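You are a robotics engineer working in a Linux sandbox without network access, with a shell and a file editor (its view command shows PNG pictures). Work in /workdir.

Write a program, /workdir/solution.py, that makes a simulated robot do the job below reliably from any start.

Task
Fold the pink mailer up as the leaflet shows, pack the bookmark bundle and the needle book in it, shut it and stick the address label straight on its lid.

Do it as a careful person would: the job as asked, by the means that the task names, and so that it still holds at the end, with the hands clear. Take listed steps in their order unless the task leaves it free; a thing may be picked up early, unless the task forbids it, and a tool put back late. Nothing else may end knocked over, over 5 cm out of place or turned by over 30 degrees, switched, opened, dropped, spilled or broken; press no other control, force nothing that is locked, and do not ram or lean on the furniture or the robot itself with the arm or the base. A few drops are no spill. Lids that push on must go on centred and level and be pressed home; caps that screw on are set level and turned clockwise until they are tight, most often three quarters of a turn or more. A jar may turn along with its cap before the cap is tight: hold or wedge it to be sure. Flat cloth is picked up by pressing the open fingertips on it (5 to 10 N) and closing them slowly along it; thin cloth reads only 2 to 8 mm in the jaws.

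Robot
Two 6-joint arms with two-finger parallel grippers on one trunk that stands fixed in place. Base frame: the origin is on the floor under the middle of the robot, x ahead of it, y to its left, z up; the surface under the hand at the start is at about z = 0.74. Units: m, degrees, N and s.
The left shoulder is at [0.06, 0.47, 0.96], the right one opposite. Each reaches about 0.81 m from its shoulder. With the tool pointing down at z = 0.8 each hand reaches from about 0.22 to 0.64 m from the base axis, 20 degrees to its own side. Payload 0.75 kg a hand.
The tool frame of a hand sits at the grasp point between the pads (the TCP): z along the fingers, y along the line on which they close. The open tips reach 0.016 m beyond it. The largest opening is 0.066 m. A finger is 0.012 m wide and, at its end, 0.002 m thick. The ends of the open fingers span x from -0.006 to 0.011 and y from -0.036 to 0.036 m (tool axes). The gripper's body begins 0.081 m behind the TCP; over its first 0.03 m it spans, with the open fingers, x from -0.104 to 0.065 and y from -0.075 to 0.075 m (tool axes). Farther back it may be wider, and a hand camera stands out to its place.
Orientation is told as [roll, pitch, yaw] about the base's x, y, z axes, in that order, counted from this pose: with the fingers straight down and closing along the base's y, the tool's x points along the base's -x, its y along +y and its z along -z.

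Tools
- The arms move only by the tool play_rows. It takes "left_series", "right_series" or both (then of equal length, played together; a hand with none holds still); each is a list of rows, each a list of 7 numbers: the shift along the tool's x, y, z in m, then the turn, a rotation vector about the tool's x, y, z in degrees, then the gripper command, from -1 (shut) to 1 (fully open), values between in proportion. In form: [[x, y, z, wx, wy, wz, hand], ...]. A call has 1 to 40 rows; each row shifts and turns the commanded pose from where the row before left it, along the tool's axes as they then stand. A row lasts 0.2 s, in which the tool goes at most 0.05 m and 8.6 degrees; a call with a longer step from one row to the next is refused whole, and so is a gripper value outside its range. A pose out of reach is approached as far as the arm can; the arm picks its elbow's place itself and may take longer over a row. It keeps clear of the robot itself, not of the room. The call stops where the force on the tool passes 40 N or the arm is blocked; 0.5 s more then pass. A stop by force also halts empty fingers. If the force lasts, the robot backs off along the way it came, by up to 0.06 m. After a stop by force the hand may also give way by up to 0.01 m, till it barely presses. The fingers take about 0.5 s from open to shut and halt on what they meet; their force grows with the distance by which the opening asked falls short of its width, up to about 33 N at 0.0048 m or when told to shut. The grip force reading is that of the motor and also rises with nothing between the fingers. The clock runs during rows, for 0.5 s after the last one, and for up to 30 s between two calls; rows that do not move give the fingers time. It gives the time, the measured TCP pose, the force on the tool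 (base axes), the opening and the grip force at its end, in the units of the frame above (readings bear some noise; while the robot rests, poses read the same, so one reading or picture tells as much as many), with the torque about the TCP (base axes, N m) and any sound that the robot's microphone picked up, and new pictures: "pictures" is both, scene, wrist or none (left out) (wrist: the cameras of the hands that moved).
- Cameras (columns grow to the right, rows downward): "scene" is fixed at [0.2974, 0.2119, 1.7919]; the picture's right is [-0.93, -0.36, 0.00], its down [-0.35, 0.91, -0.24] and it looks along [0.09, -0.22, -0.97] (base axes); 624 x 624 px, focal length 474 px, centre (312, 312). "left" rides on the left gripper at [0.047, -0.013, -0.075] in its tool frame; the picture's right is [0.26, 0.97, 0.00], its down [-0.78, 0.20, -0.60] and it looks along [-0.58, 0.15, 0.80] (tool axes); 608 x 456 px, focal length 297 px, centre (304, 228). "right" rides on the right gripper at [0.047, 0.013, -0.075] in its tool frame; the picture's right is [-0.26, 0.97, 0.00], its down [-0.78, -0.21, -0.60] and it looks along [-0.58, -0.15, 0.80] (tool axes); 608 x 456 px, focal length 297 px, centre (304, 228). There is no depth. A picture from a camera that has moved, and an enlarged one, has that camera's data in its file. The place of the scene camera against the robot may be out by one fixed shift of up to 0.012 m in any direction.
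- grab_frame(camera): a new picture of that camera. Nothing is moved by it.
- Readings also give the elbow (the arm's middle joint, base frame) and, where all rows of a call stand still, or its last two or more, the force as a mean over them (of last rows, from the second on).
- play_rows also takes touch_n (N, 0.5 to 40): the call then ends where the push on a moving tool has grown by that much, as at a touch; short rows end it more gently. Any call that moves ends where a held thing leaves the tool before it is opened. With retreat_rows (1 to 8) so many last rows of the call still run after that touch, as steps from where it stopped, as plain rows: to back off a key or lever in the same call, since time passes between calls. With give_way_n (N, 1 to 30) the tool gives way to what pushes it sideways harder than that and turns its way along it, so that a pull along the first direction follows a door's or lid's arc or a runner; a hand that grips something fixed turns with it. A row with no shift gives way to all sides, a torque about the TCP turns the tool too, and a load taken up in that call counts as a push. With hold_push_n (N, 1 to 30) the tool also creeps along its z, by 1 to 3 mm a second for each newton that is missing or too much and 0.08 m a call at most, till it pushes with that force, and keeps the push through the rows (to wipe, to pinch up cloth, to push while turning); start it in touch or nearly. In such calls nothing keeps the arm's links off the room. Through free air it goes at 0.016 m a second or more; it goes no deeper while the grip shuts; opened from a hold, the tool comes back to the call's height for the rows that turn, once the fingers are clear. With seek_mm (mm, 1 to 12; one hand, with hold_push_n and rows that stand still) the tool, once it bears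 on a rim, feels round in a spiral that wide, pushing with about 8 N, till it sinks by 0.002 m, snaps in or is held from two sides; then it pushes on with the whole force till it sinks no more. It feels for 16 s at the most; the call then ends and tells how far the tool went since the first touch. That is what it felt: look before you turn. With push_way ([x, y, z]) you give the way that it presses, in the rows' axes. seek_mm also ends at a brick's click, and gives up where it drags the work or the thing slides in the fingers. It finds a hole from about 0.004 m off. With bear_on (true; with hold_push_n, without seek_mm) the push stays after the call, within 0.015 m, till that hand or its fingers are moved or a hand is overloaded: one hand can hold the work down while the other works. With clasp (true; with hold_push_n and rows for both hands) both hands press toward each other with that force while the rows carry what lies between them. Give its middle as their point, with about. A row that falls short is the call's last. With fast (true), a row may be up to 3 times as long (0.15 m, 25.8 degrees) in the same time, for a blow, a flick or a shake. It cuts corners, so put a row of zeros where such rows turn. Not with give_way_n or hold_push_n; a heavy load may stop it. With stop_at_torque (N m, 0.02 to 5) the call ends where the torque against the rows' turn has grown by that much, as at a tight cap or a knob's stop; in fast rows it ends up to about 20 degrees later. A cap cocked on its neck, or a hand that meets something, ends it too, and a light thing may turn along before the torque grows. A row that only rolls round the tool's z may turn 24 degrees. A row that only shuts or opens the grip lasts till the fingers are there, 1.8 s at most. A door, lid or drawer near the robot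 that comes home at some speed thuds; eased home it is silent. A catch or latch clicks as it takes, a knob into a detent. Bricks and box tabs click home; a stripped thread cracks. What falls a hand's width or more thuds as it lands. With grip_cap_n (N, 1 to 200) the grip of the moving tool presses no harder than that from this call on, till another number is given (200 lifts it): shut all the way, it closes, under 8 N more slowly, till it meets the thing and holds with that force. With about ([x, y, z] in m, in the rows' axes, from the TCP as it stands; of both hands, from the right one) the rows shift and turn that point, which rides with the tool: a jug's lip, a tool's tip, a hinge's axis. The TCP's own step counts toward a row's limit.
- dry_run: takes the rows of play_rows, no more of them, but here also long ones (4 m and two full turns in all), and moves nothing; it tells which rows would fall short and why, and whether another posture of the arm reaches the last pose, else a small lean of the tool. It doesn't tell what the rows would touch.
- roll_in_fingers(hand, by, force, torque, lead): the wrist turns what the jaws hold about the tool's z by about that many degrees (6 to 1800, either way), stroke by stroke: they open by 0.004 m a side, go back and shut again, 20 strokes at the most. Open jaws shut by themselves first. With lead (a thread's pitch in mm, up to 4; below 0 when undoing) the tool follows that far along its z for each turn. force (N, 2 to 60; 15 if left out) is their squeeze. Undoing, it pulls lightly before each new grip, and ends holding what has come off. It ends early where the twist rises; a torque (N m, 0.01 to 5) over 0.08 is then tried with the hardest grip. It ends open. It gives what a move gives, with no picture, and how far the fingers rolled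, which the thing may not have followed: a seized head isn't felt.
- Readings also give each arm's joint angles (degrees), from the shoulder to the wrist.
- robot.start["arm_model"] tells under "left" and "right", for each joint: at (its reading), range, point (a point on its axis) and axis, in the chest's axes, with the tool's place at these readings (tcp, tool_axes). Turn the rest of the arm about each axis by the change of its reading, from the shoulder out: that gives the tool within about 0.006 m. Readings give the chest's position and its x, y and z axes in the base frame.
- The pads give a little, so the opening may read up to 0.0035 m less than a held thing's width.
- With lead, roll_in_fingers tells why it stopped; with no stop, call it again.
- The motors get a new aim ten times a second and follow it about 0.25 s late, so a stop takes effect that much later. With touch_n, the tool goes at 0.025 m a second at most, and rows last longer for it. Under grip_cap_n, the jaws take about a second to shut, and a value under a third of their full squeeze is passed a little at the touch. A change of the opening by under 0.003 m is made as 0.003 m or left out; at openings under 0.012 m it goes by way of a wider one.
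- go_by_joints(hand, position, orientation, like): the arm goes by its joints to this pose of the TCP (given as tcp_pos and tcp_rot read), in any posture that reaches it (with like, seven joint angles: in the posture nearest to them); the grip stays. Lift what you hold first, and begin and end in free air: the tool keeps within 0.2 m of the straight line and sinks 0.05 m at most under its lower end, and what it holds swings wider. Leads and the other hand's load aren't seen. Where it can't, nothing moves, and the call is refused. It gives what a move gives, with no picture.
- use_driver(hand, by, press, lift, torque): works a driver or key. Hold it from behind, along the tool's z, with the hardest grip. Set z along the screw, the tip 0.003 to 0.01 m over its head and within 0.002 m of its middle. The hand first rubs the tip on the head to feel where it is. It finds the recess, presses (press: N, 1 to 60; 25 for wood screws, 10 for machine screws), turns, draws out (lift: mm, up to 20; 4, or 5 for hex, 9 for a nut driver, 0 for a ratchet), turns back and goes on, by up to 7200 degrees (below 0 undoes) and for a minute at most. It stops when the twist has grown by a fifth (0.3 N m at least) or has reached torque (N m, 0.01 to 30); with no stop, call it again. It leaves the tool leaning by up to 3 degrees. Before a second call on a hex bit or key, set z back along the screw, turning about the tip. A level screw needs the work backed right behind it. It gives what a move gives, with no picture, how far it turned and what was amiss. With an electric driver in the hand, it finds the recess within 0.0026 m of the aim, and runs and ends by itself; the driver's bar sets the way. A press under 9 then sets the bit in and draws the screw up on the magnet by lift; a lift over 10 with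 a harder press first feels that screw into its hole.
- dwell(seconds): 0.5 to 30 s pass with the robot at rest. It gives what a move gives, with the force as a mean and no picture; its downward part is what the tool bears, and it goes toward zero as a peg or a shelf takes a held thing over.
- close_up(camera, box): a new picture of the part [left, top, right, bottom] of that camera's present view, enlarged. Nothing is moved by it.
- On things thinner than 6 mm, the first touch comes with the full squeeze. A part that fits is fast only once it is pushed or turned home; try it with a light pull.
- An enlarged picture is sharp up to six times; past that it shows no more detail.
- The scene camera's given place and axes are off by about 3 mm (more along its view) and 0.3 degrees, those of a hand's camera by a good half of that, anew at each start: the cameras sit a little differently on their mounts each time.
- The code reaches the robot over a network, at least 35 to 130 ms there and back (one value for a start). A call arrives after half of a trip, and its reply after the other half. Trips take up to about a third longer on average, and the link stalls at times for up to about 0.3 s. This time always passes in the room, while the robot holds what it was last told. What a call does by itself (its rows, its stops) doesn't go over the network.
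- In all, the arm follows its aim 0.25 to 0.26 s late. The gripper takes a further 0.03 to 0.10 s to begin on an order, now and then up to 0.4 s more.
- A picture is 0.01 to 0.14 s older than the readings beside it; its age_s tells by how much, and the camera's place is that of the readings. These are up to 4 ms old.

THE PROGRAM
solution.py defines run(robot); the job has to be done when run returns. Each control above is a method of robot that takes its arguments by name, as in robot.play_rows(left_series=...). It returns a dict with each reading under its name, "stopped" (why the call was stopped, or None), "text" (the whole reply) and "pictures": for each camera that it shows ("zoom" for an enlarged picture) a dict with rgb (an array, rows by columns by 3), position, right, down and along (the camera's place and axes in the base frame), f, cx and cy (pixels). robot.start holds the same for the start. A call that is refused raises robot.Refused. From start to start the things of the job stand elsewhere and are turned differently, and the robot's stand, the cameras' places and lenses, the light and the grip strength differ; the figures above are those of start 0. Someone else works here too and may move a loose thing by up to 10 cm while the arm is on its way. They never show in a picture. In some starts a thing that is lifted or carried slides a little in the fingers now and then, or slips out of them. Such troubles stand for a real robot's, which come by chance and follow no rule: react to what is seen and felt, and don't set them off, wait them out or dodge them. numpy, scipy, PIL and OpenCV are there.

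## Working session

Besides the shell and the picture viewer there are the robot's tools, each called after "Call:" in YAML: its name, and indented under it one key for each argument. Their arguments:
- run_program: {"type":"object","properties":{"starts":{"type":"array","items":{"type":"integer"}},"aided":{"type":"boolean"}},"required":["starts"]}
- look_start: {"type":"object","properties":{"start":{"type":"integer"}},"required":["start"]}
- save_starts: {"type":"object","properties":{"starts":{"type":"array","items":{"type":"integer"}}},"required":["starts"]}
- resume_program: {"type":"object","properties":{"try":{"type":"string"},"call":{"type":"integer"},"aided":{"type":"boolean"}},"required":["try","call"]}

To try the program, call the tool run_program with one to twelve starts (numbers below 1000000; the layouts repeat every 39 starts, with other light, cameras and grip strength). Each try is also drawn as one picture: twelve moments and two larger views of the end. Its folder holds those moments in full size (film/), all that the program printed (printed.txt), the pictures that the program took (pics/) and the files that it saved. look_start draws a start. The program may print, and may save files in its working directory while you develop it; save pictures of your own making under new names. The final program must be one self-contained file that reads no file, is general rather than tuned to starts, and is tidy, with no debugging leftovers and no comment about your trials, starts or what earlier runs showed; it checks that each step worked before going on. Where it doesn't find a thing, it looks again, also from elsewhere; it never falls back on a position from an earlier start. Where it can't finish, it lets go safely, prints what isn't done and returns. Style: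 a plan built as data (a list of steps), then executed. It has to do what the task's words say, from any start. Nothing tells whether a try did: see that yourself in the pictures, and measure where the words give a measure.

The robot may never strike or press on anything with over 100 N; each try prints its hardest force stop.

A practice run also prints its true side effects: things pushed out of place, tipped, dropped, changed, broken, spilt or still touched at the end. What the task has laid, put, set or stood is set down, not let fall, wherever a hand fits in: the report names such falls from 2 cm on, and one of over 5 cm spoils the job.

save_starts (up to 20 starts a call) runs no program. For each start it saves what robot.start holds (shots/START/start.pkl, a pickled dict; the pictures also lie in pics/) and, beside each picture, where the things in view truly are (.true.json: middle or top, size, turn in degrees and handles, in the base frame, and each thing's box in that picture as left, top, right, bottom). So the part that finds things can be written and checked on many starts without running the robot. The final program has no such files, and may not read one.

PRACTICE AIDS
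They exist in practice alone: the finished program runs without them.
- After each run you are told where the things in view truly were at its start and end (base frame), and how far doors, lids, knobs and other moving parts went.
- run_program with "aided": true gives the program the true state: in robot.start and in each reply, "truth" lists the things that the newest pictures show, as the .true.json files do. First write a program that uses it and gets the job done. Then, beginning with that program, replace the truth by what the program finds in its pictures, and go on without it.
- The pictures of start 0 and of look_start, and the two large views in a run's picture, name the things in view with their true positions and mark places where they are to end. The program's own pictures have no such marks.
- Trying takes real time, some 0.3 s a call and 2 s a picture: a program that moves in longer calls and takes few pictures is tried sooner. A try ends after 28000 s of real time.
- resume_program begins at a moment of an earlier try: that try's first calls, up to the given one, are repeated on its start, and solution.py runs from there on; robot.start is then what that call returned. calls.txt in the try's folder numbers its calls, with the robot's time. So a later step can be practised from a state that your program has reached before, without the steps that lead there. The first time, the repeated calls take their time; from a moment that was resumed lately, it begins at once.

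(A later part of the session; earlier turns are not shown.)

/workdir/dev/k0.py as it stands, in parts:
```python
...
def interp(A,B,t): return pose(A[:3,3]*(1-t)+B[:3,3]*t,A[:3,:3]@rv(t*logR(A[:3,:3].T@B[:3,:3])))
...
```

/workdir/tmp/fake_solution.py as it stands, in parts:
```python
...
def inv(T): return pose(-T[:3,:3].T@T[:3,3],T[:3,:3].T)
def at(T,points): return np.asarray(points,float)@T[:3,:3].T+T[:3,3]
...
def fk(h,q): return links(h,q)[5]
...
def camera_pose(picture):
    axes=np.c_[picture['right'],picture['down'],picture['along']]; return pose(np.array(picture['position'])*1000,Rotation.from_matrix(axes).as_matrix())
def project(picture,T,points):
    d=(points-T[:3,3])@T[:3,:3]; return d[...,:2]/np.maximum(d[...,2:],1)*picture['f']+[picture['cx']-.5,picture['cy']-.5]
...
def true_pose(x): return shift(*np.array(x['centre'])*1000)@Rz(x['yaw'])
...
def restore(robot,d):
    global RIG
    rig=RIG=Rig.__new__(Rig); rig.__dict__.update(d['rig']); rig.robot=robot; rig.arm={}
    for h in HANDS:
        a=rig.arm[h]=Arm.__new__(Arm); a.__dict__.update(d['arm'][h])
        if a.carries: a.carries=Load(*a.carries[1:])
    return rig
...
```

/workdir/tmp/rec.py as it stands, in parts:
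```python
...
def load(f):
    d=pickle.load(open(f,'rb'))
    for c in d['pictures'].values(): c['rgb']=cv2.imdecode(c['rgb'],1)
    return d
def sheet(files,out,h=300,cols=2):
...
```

View /workdir/tmp/sheet.png

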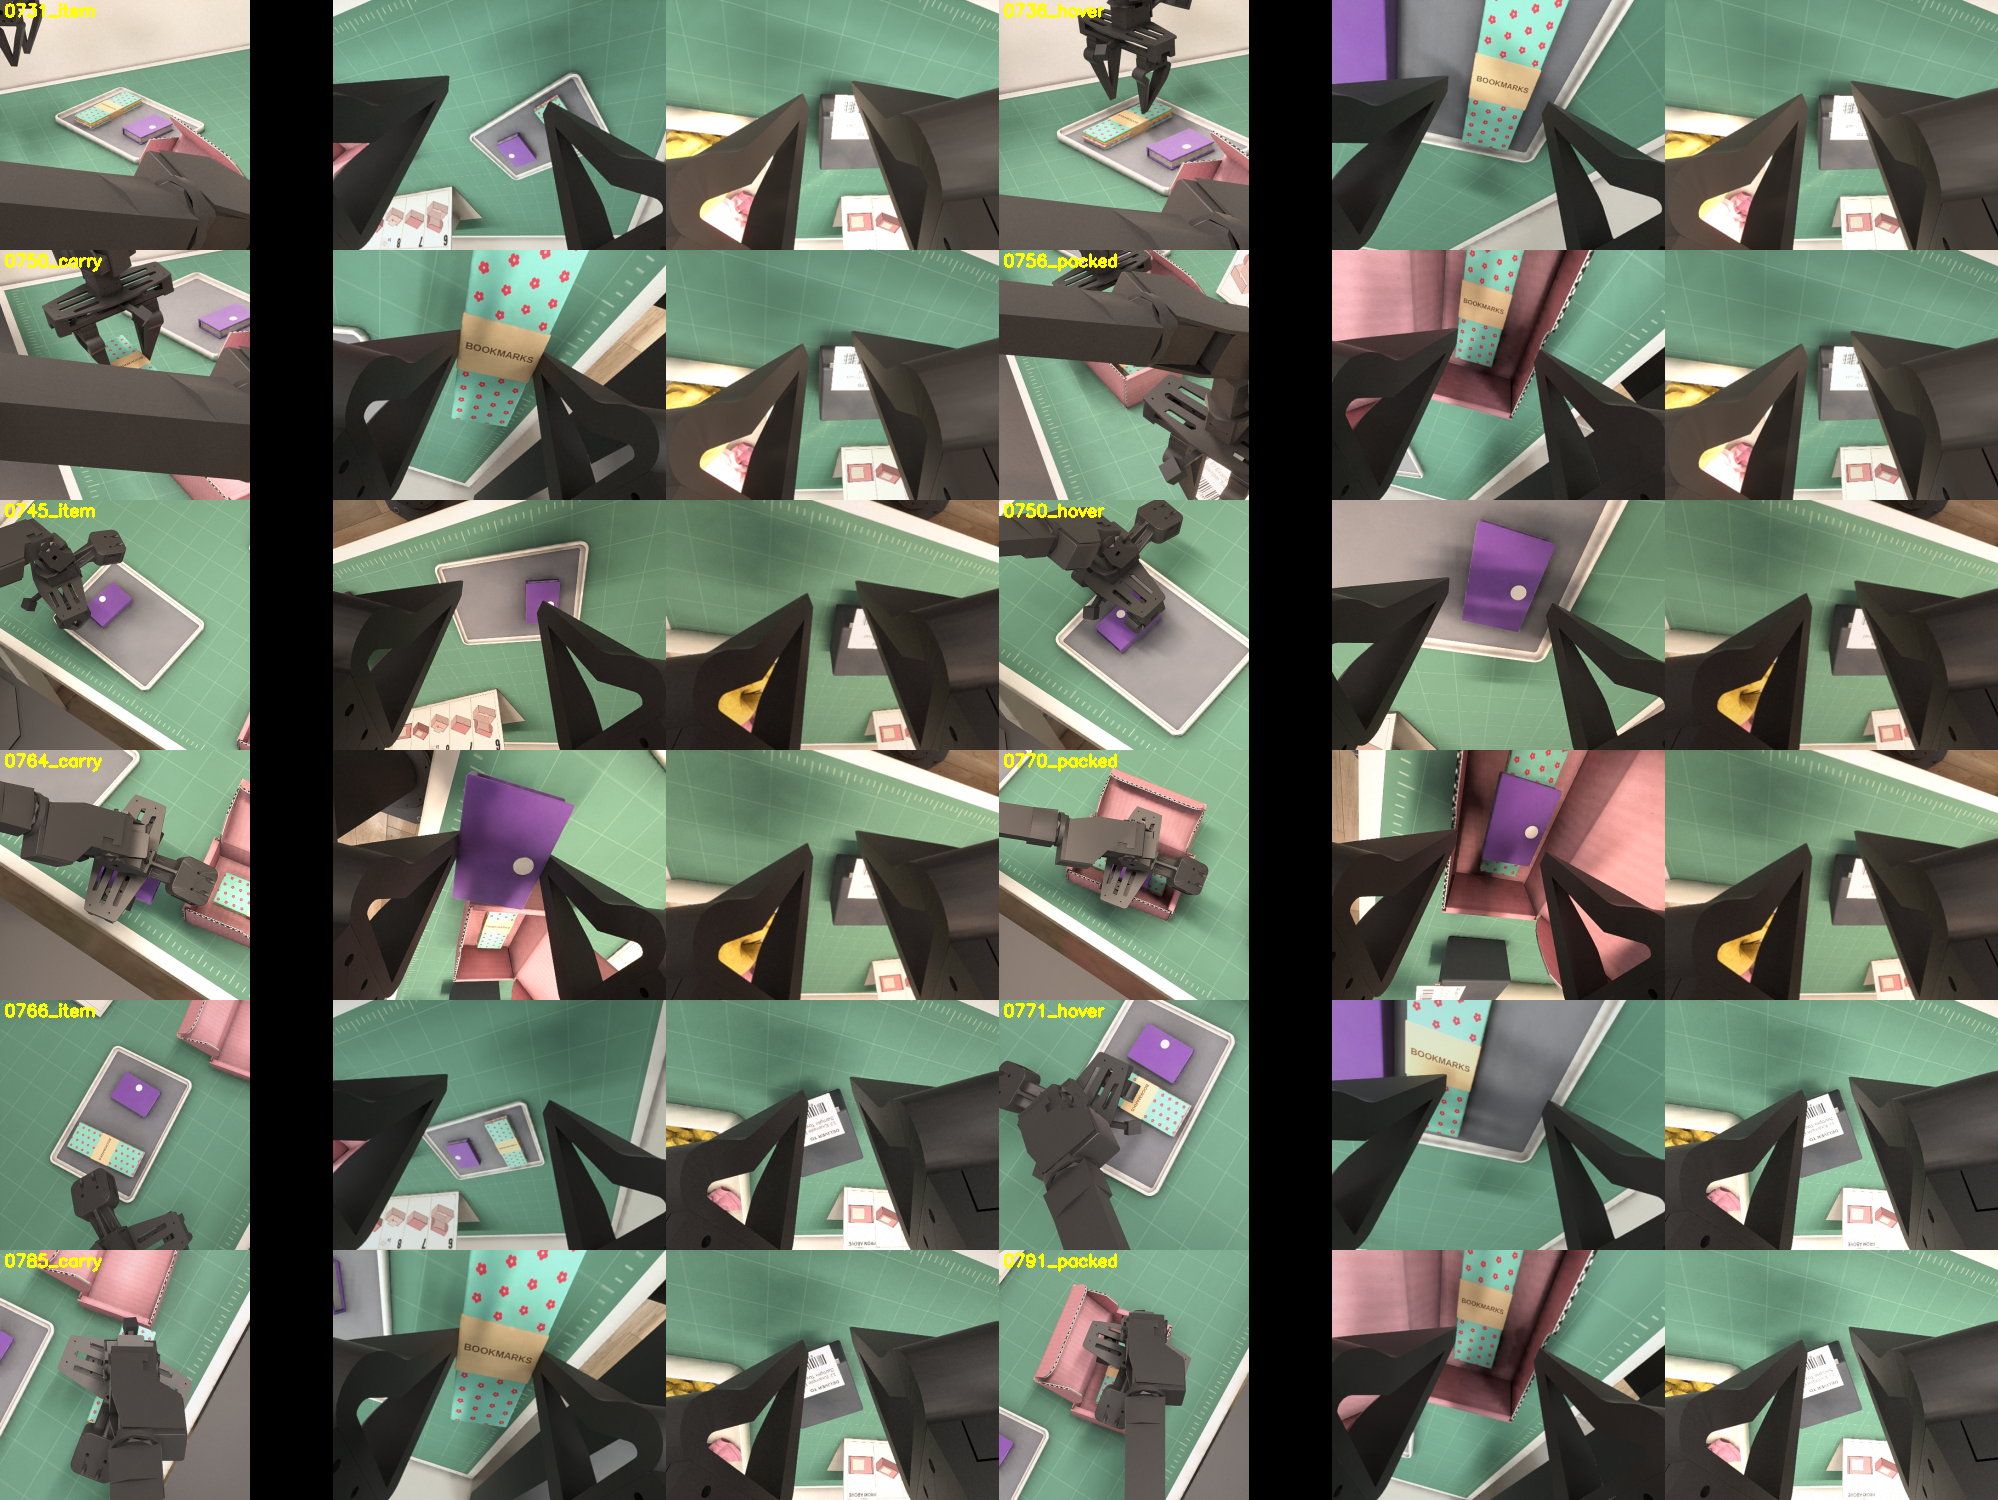

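```bash
cd /workdir; cat > tmp/col.py <<'EOF'
import sys; sys.path.insert(0,'/workdir/tmp'); from rp import *
import json,collections
np.set_printoptions(precision=2)
for k in('item','hover'):
    for f in sorted(glob.glob(f'/workdir/runs/079_start5/rec_*_{k}.pkl')):
        d=load(f); x=d['rig']['truth'][d['name']]; print(k,d['name'],x['centre'],x['yaw'])
def samp(c,T,P):
    u=project(c,T,P); ok=(u[:,0]>1)&(u[:,1]>1)&(u[:,0]<c['rgb'].shape[1]-2)&(u[:,1]<c['rgb'].shape[0]-2); u=u[ok].round().astype(int)
    v=c['rgb'][u[:,1],u[:,0]].astype(float); v=v[v.max(1)>75]
    if len(v)<.6*len(P): return None
    v=np.median(v,0); return [np.log((v[0]+12)/(v[1]+12)),np.log((v[2]+12)/(v[1]+12)),v[1]]
g=lambda x0,x1,y0,y1,z:np.array([(x,y,z) for x in np.linspace(x0,x1,7) for y in np.linspace(y0,y1,7)])
S=collections.defaultdict(list)
for f in sorted(glob.glob('/workdir/runs/07[59]*/rec_*')):
    if not any(k in f for k in('item','hover','packed','label.','things')): continue
    d=load(f); rig=restore(None,d); t=rig.fresh
    for cam,c in d['pictures'].items():
        if cam=='scene': continue
        a=rig.arm[cam]; T=fk(cam,a.q+a.offset)@inv(fk(cam,a.q))@camera_pose(c)@a.mount
        for nm,thing,P in(('tan','bookmark bundle',g(-10,10,-15,15,8)),('teal','bookmark bundle',g(25,55,-15,15,8)),('purple','needle book',g(-25,25,-15,15,8)),('label','address label',g(15,40,15,30,0)),('feeder','label feeder',g(-40,40,10,50,38)),('liner','white order tray',g(-60,60,-8,8,-1))):
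            if thing in t and not(nm in('tan','teal') and d.get('name')=='needle book'):
                v=samp(c,T,at(true_pose(t[thing]),P))
                if v: S[nm+('P' if 'packed' in f else '')].append(v)
for k,v in S.items(): v=np.array(v); print(k,len(v),*np.percentile(v,[0,10,50,90,100],axis=0).T)
t=load(sorted(glob.glob('/workdir/runs/079_start5/rec_*_things.pkl'))[0])['rig']['truth']
for k in t:
    if 'pink' not in k: print(k,{a:b for a,b in t[k].items() if a in('centre','size','yaw')})
EOF
python3 tmp/col.py
```

```text
item bookmark bundle [0.482, 0.351, 0.753] 7.0
item needle book [0.492, 0.246, 0.753] 1.0
hover bookmark bundle [0.48, 0.309, 0.753] 3.0
hover needle book [0.492, 0.246, 0.753] 1.0
purple 48 [0.25 0.26 0.32 0.41 0.46] [0.41 0.43 0.51 0.58 0.63] [ 60.   71.7  90.5 122.9 140. ]
liner 68 [-0.09 -0.04 -0.    0.08  0.12] [-0.05 -0.04  0.01  0.03  0.06] [ 97.  126.7 143.  169.6 229. ]
label 54 [-0.03 -0.02  0.    0.04  0.05] [-0.08 -0.04  0.    0.    0.02] [232.  239.  252.5 255.  255. ]
feeder 52 [-0.1  -0.05  0.01  0.08  0.1 ] [-0.06 -0.05 -0.01  0.02  0.07] [ 81.   94.  102.5 120.5 135.5]
tan 33 [-0.03  0.    0.05  0.17  0.22] [-0.32 -0.3  -0.26 -0.19 -0.13] [145.  157.2 225.  248.4 255. ]
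teal 31 [-0.43 -0.39 -0.3  -0.21 -0.16] [-0.15 -0.14 -0.12 -0.04  0.  ] [162.  200.  234.5 253.  254. ]
tanP 12 [0.   0.11 0.19 0.22 0.26] [-0.32 -0.32 -0.28 -0.25 -0.04] [ 93.  134.1 157.  183.9 197. ]
tealP 11 [-0.38 -0.37 -0.27 -0.14  0.02] [-0.16 -0.14 -0.11 -0.04 -0.04] [ 79.  107.5 147.  183.5 222. ]
purpleP 15 [0.07 0.16 0.37 0.42 0.49] [0.2  0.23 0.57 0.6  0.63] [ 47.   62.4  69.  151.8 166. ]
labelP 12 [-0.03 -0.01 -0.    0.02  0.05] [-0.04 -0.04 -0.    0.    0.02] [229.  232.2 250.5 255.  255. ]
feederP 2 [0.03 0.03 0.03 0.04 0.04] [-0.02 -0.02 -0.02 -0.02 -0.02] [122.  122.1 122.5 122.9 123. ]
bookmark bundle {'centre': [0.48, 0.352, 0.753], 'size': [0.132, 0.046, 0.016], 'yaw': 5.0}
needle book {'centre': [0.486, 0.247, 0.753], 'size': [0.076, 0.052, 0.016], 'yaw': -1.0}
address label {'centre': [0.393, -0.399, 0.815], 'size': [0.09, 0.07, 0.0], 'yaw': -56.0}
white order tray {'centre': [0.483, 0.297, 0.746], 'size': [0.17, 0.23, 0.013], 'yaw': 3.0}
label feeder {'centre': [0.433, -0.373, 0.777], 'size': [0.12, 0.118, 0.075], 'yaw': -56.0}
yellow t-shirt {'centre': [0.551, -0.629, 0.78]}
```

```bash
cd /workdir; python3 - <<'EOF'
import sys,glob; sys.path.insert(0,'/workdir/tmp'); from rec import *
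fs=sorted(glob.glob('/workdir/runs/079_start12/rec_*_look.pkl')); print([f[-13:-9] for f in fs[4::14]]); sheet(fs[4::14][:8],'/workdir/tmp/sheet.png',250,2)
EOF
```

```text
['0046', '0137', '0251', '0334', '0443', '0523', '0642', '0745']
```

View /workdir/tmp/sheet.png

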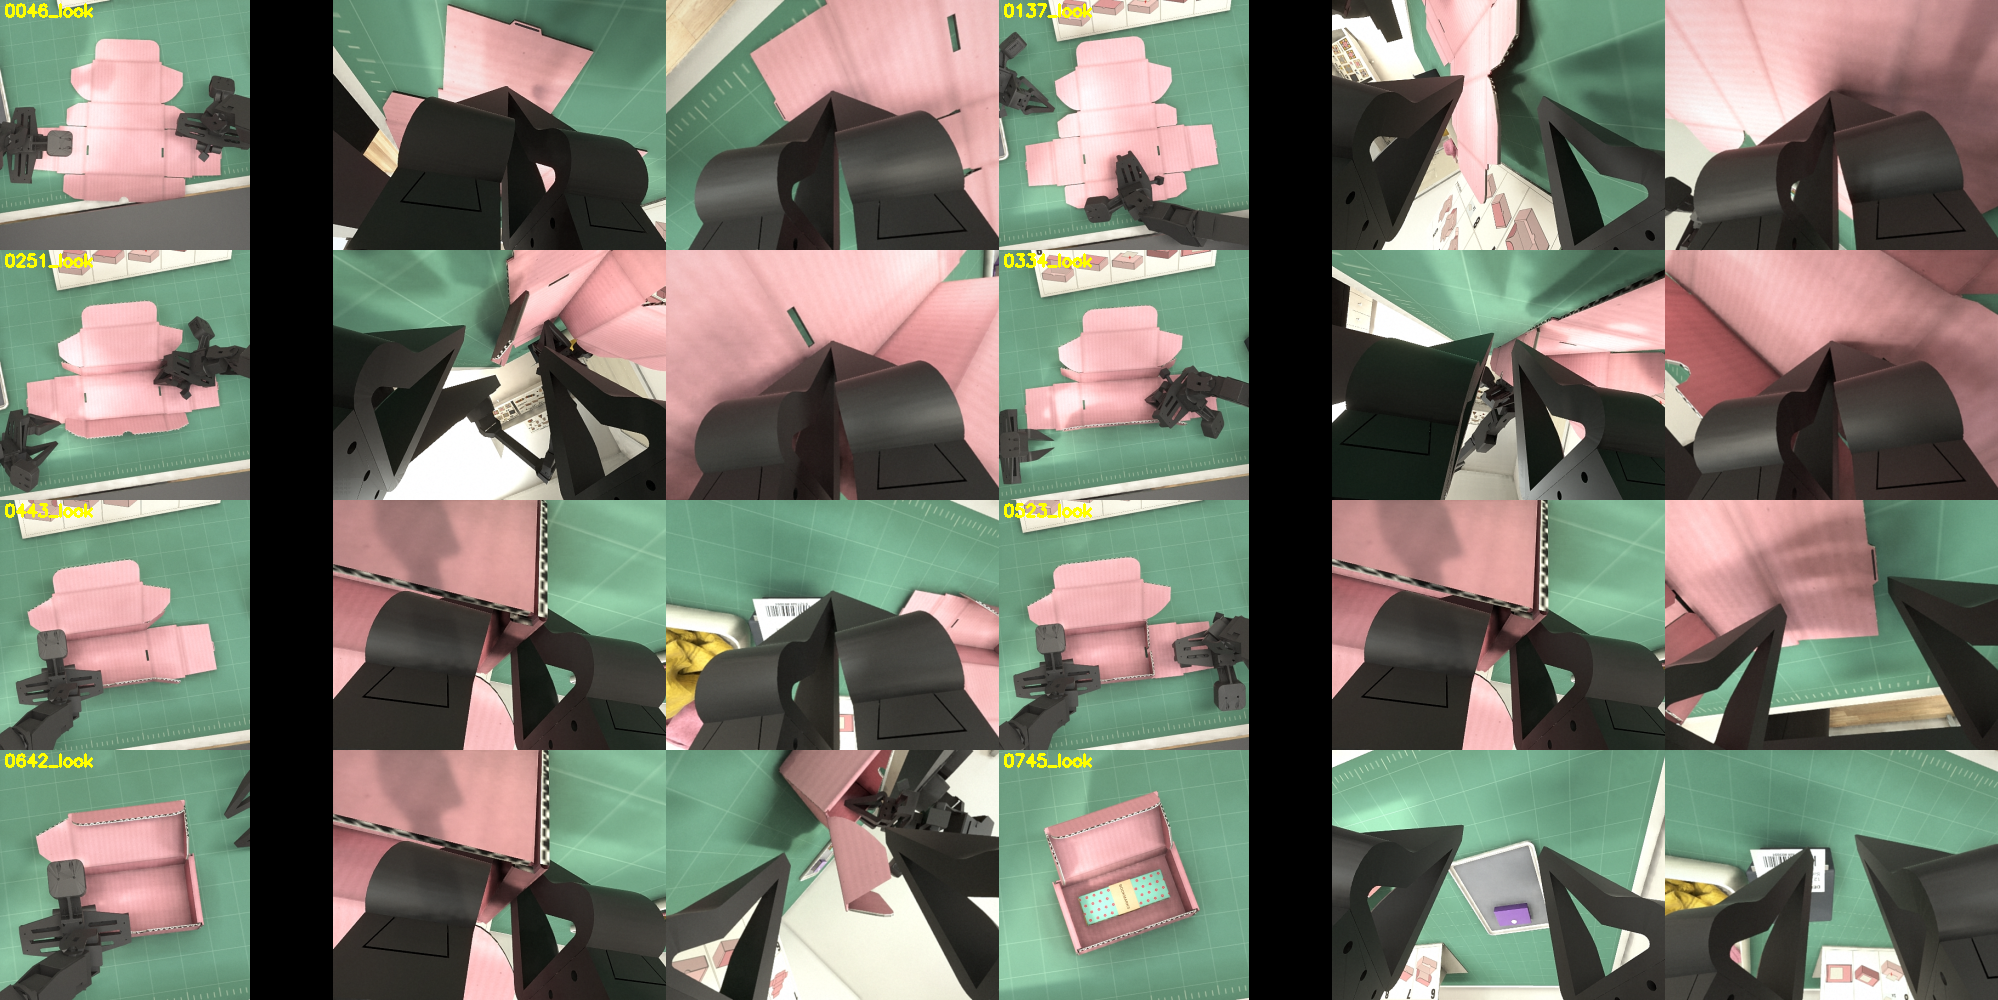

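```bash
cd /workdir; cat > tmp/cls.py <<'EOF'
import sys; sys.path.insert(0,'/workdir/tmp'); from rec import *
import random
random.seed(int(sys.argv[1])); fs=random.sample(sorted(glob.glob('/workdir/runs/07[59]_*/rec_*_look.pkl')),15); out=[]
for i,f in enumerate(fs):
    d=load(f); c=list(d['pictures'].values())[i%3]
    rgb=cv2.GaussianBlur(c['rgb'].astype('f4'),(0,0),.8); r,g,b=np.log(rgb+12).transpose(2,0,1); rosy=r+b-2*g; warm=r-b; light=rgb.max(2)
    pink=(rosy>np.interp(light,[40,110,160,250],[.4,.2,.12,.06]))&(warm>0)
    green=(g-r>np.interp(light,[40,70,130],[.5,.25,.13]))&(g>b)
    o=np.zeros_like(c['rgb']); o[light>150]=(255,255,255); o[pink]=(255,0,255); o[green]=(0,160,0)
    out.append(np.hstack([cv2.resize(x,(330,260),interpolation=cv2.INTER_AREA) for x in(c['rgb'],o)]))
cv2.imwrite('/workdir/tmp/sheet.png',np.vstack([np.hstack(out[i:i+3]) for i in range(0,15,3)])[...,::-1])
EOF
python3 tmp/cls.py 1
```

```text
(no output)
```

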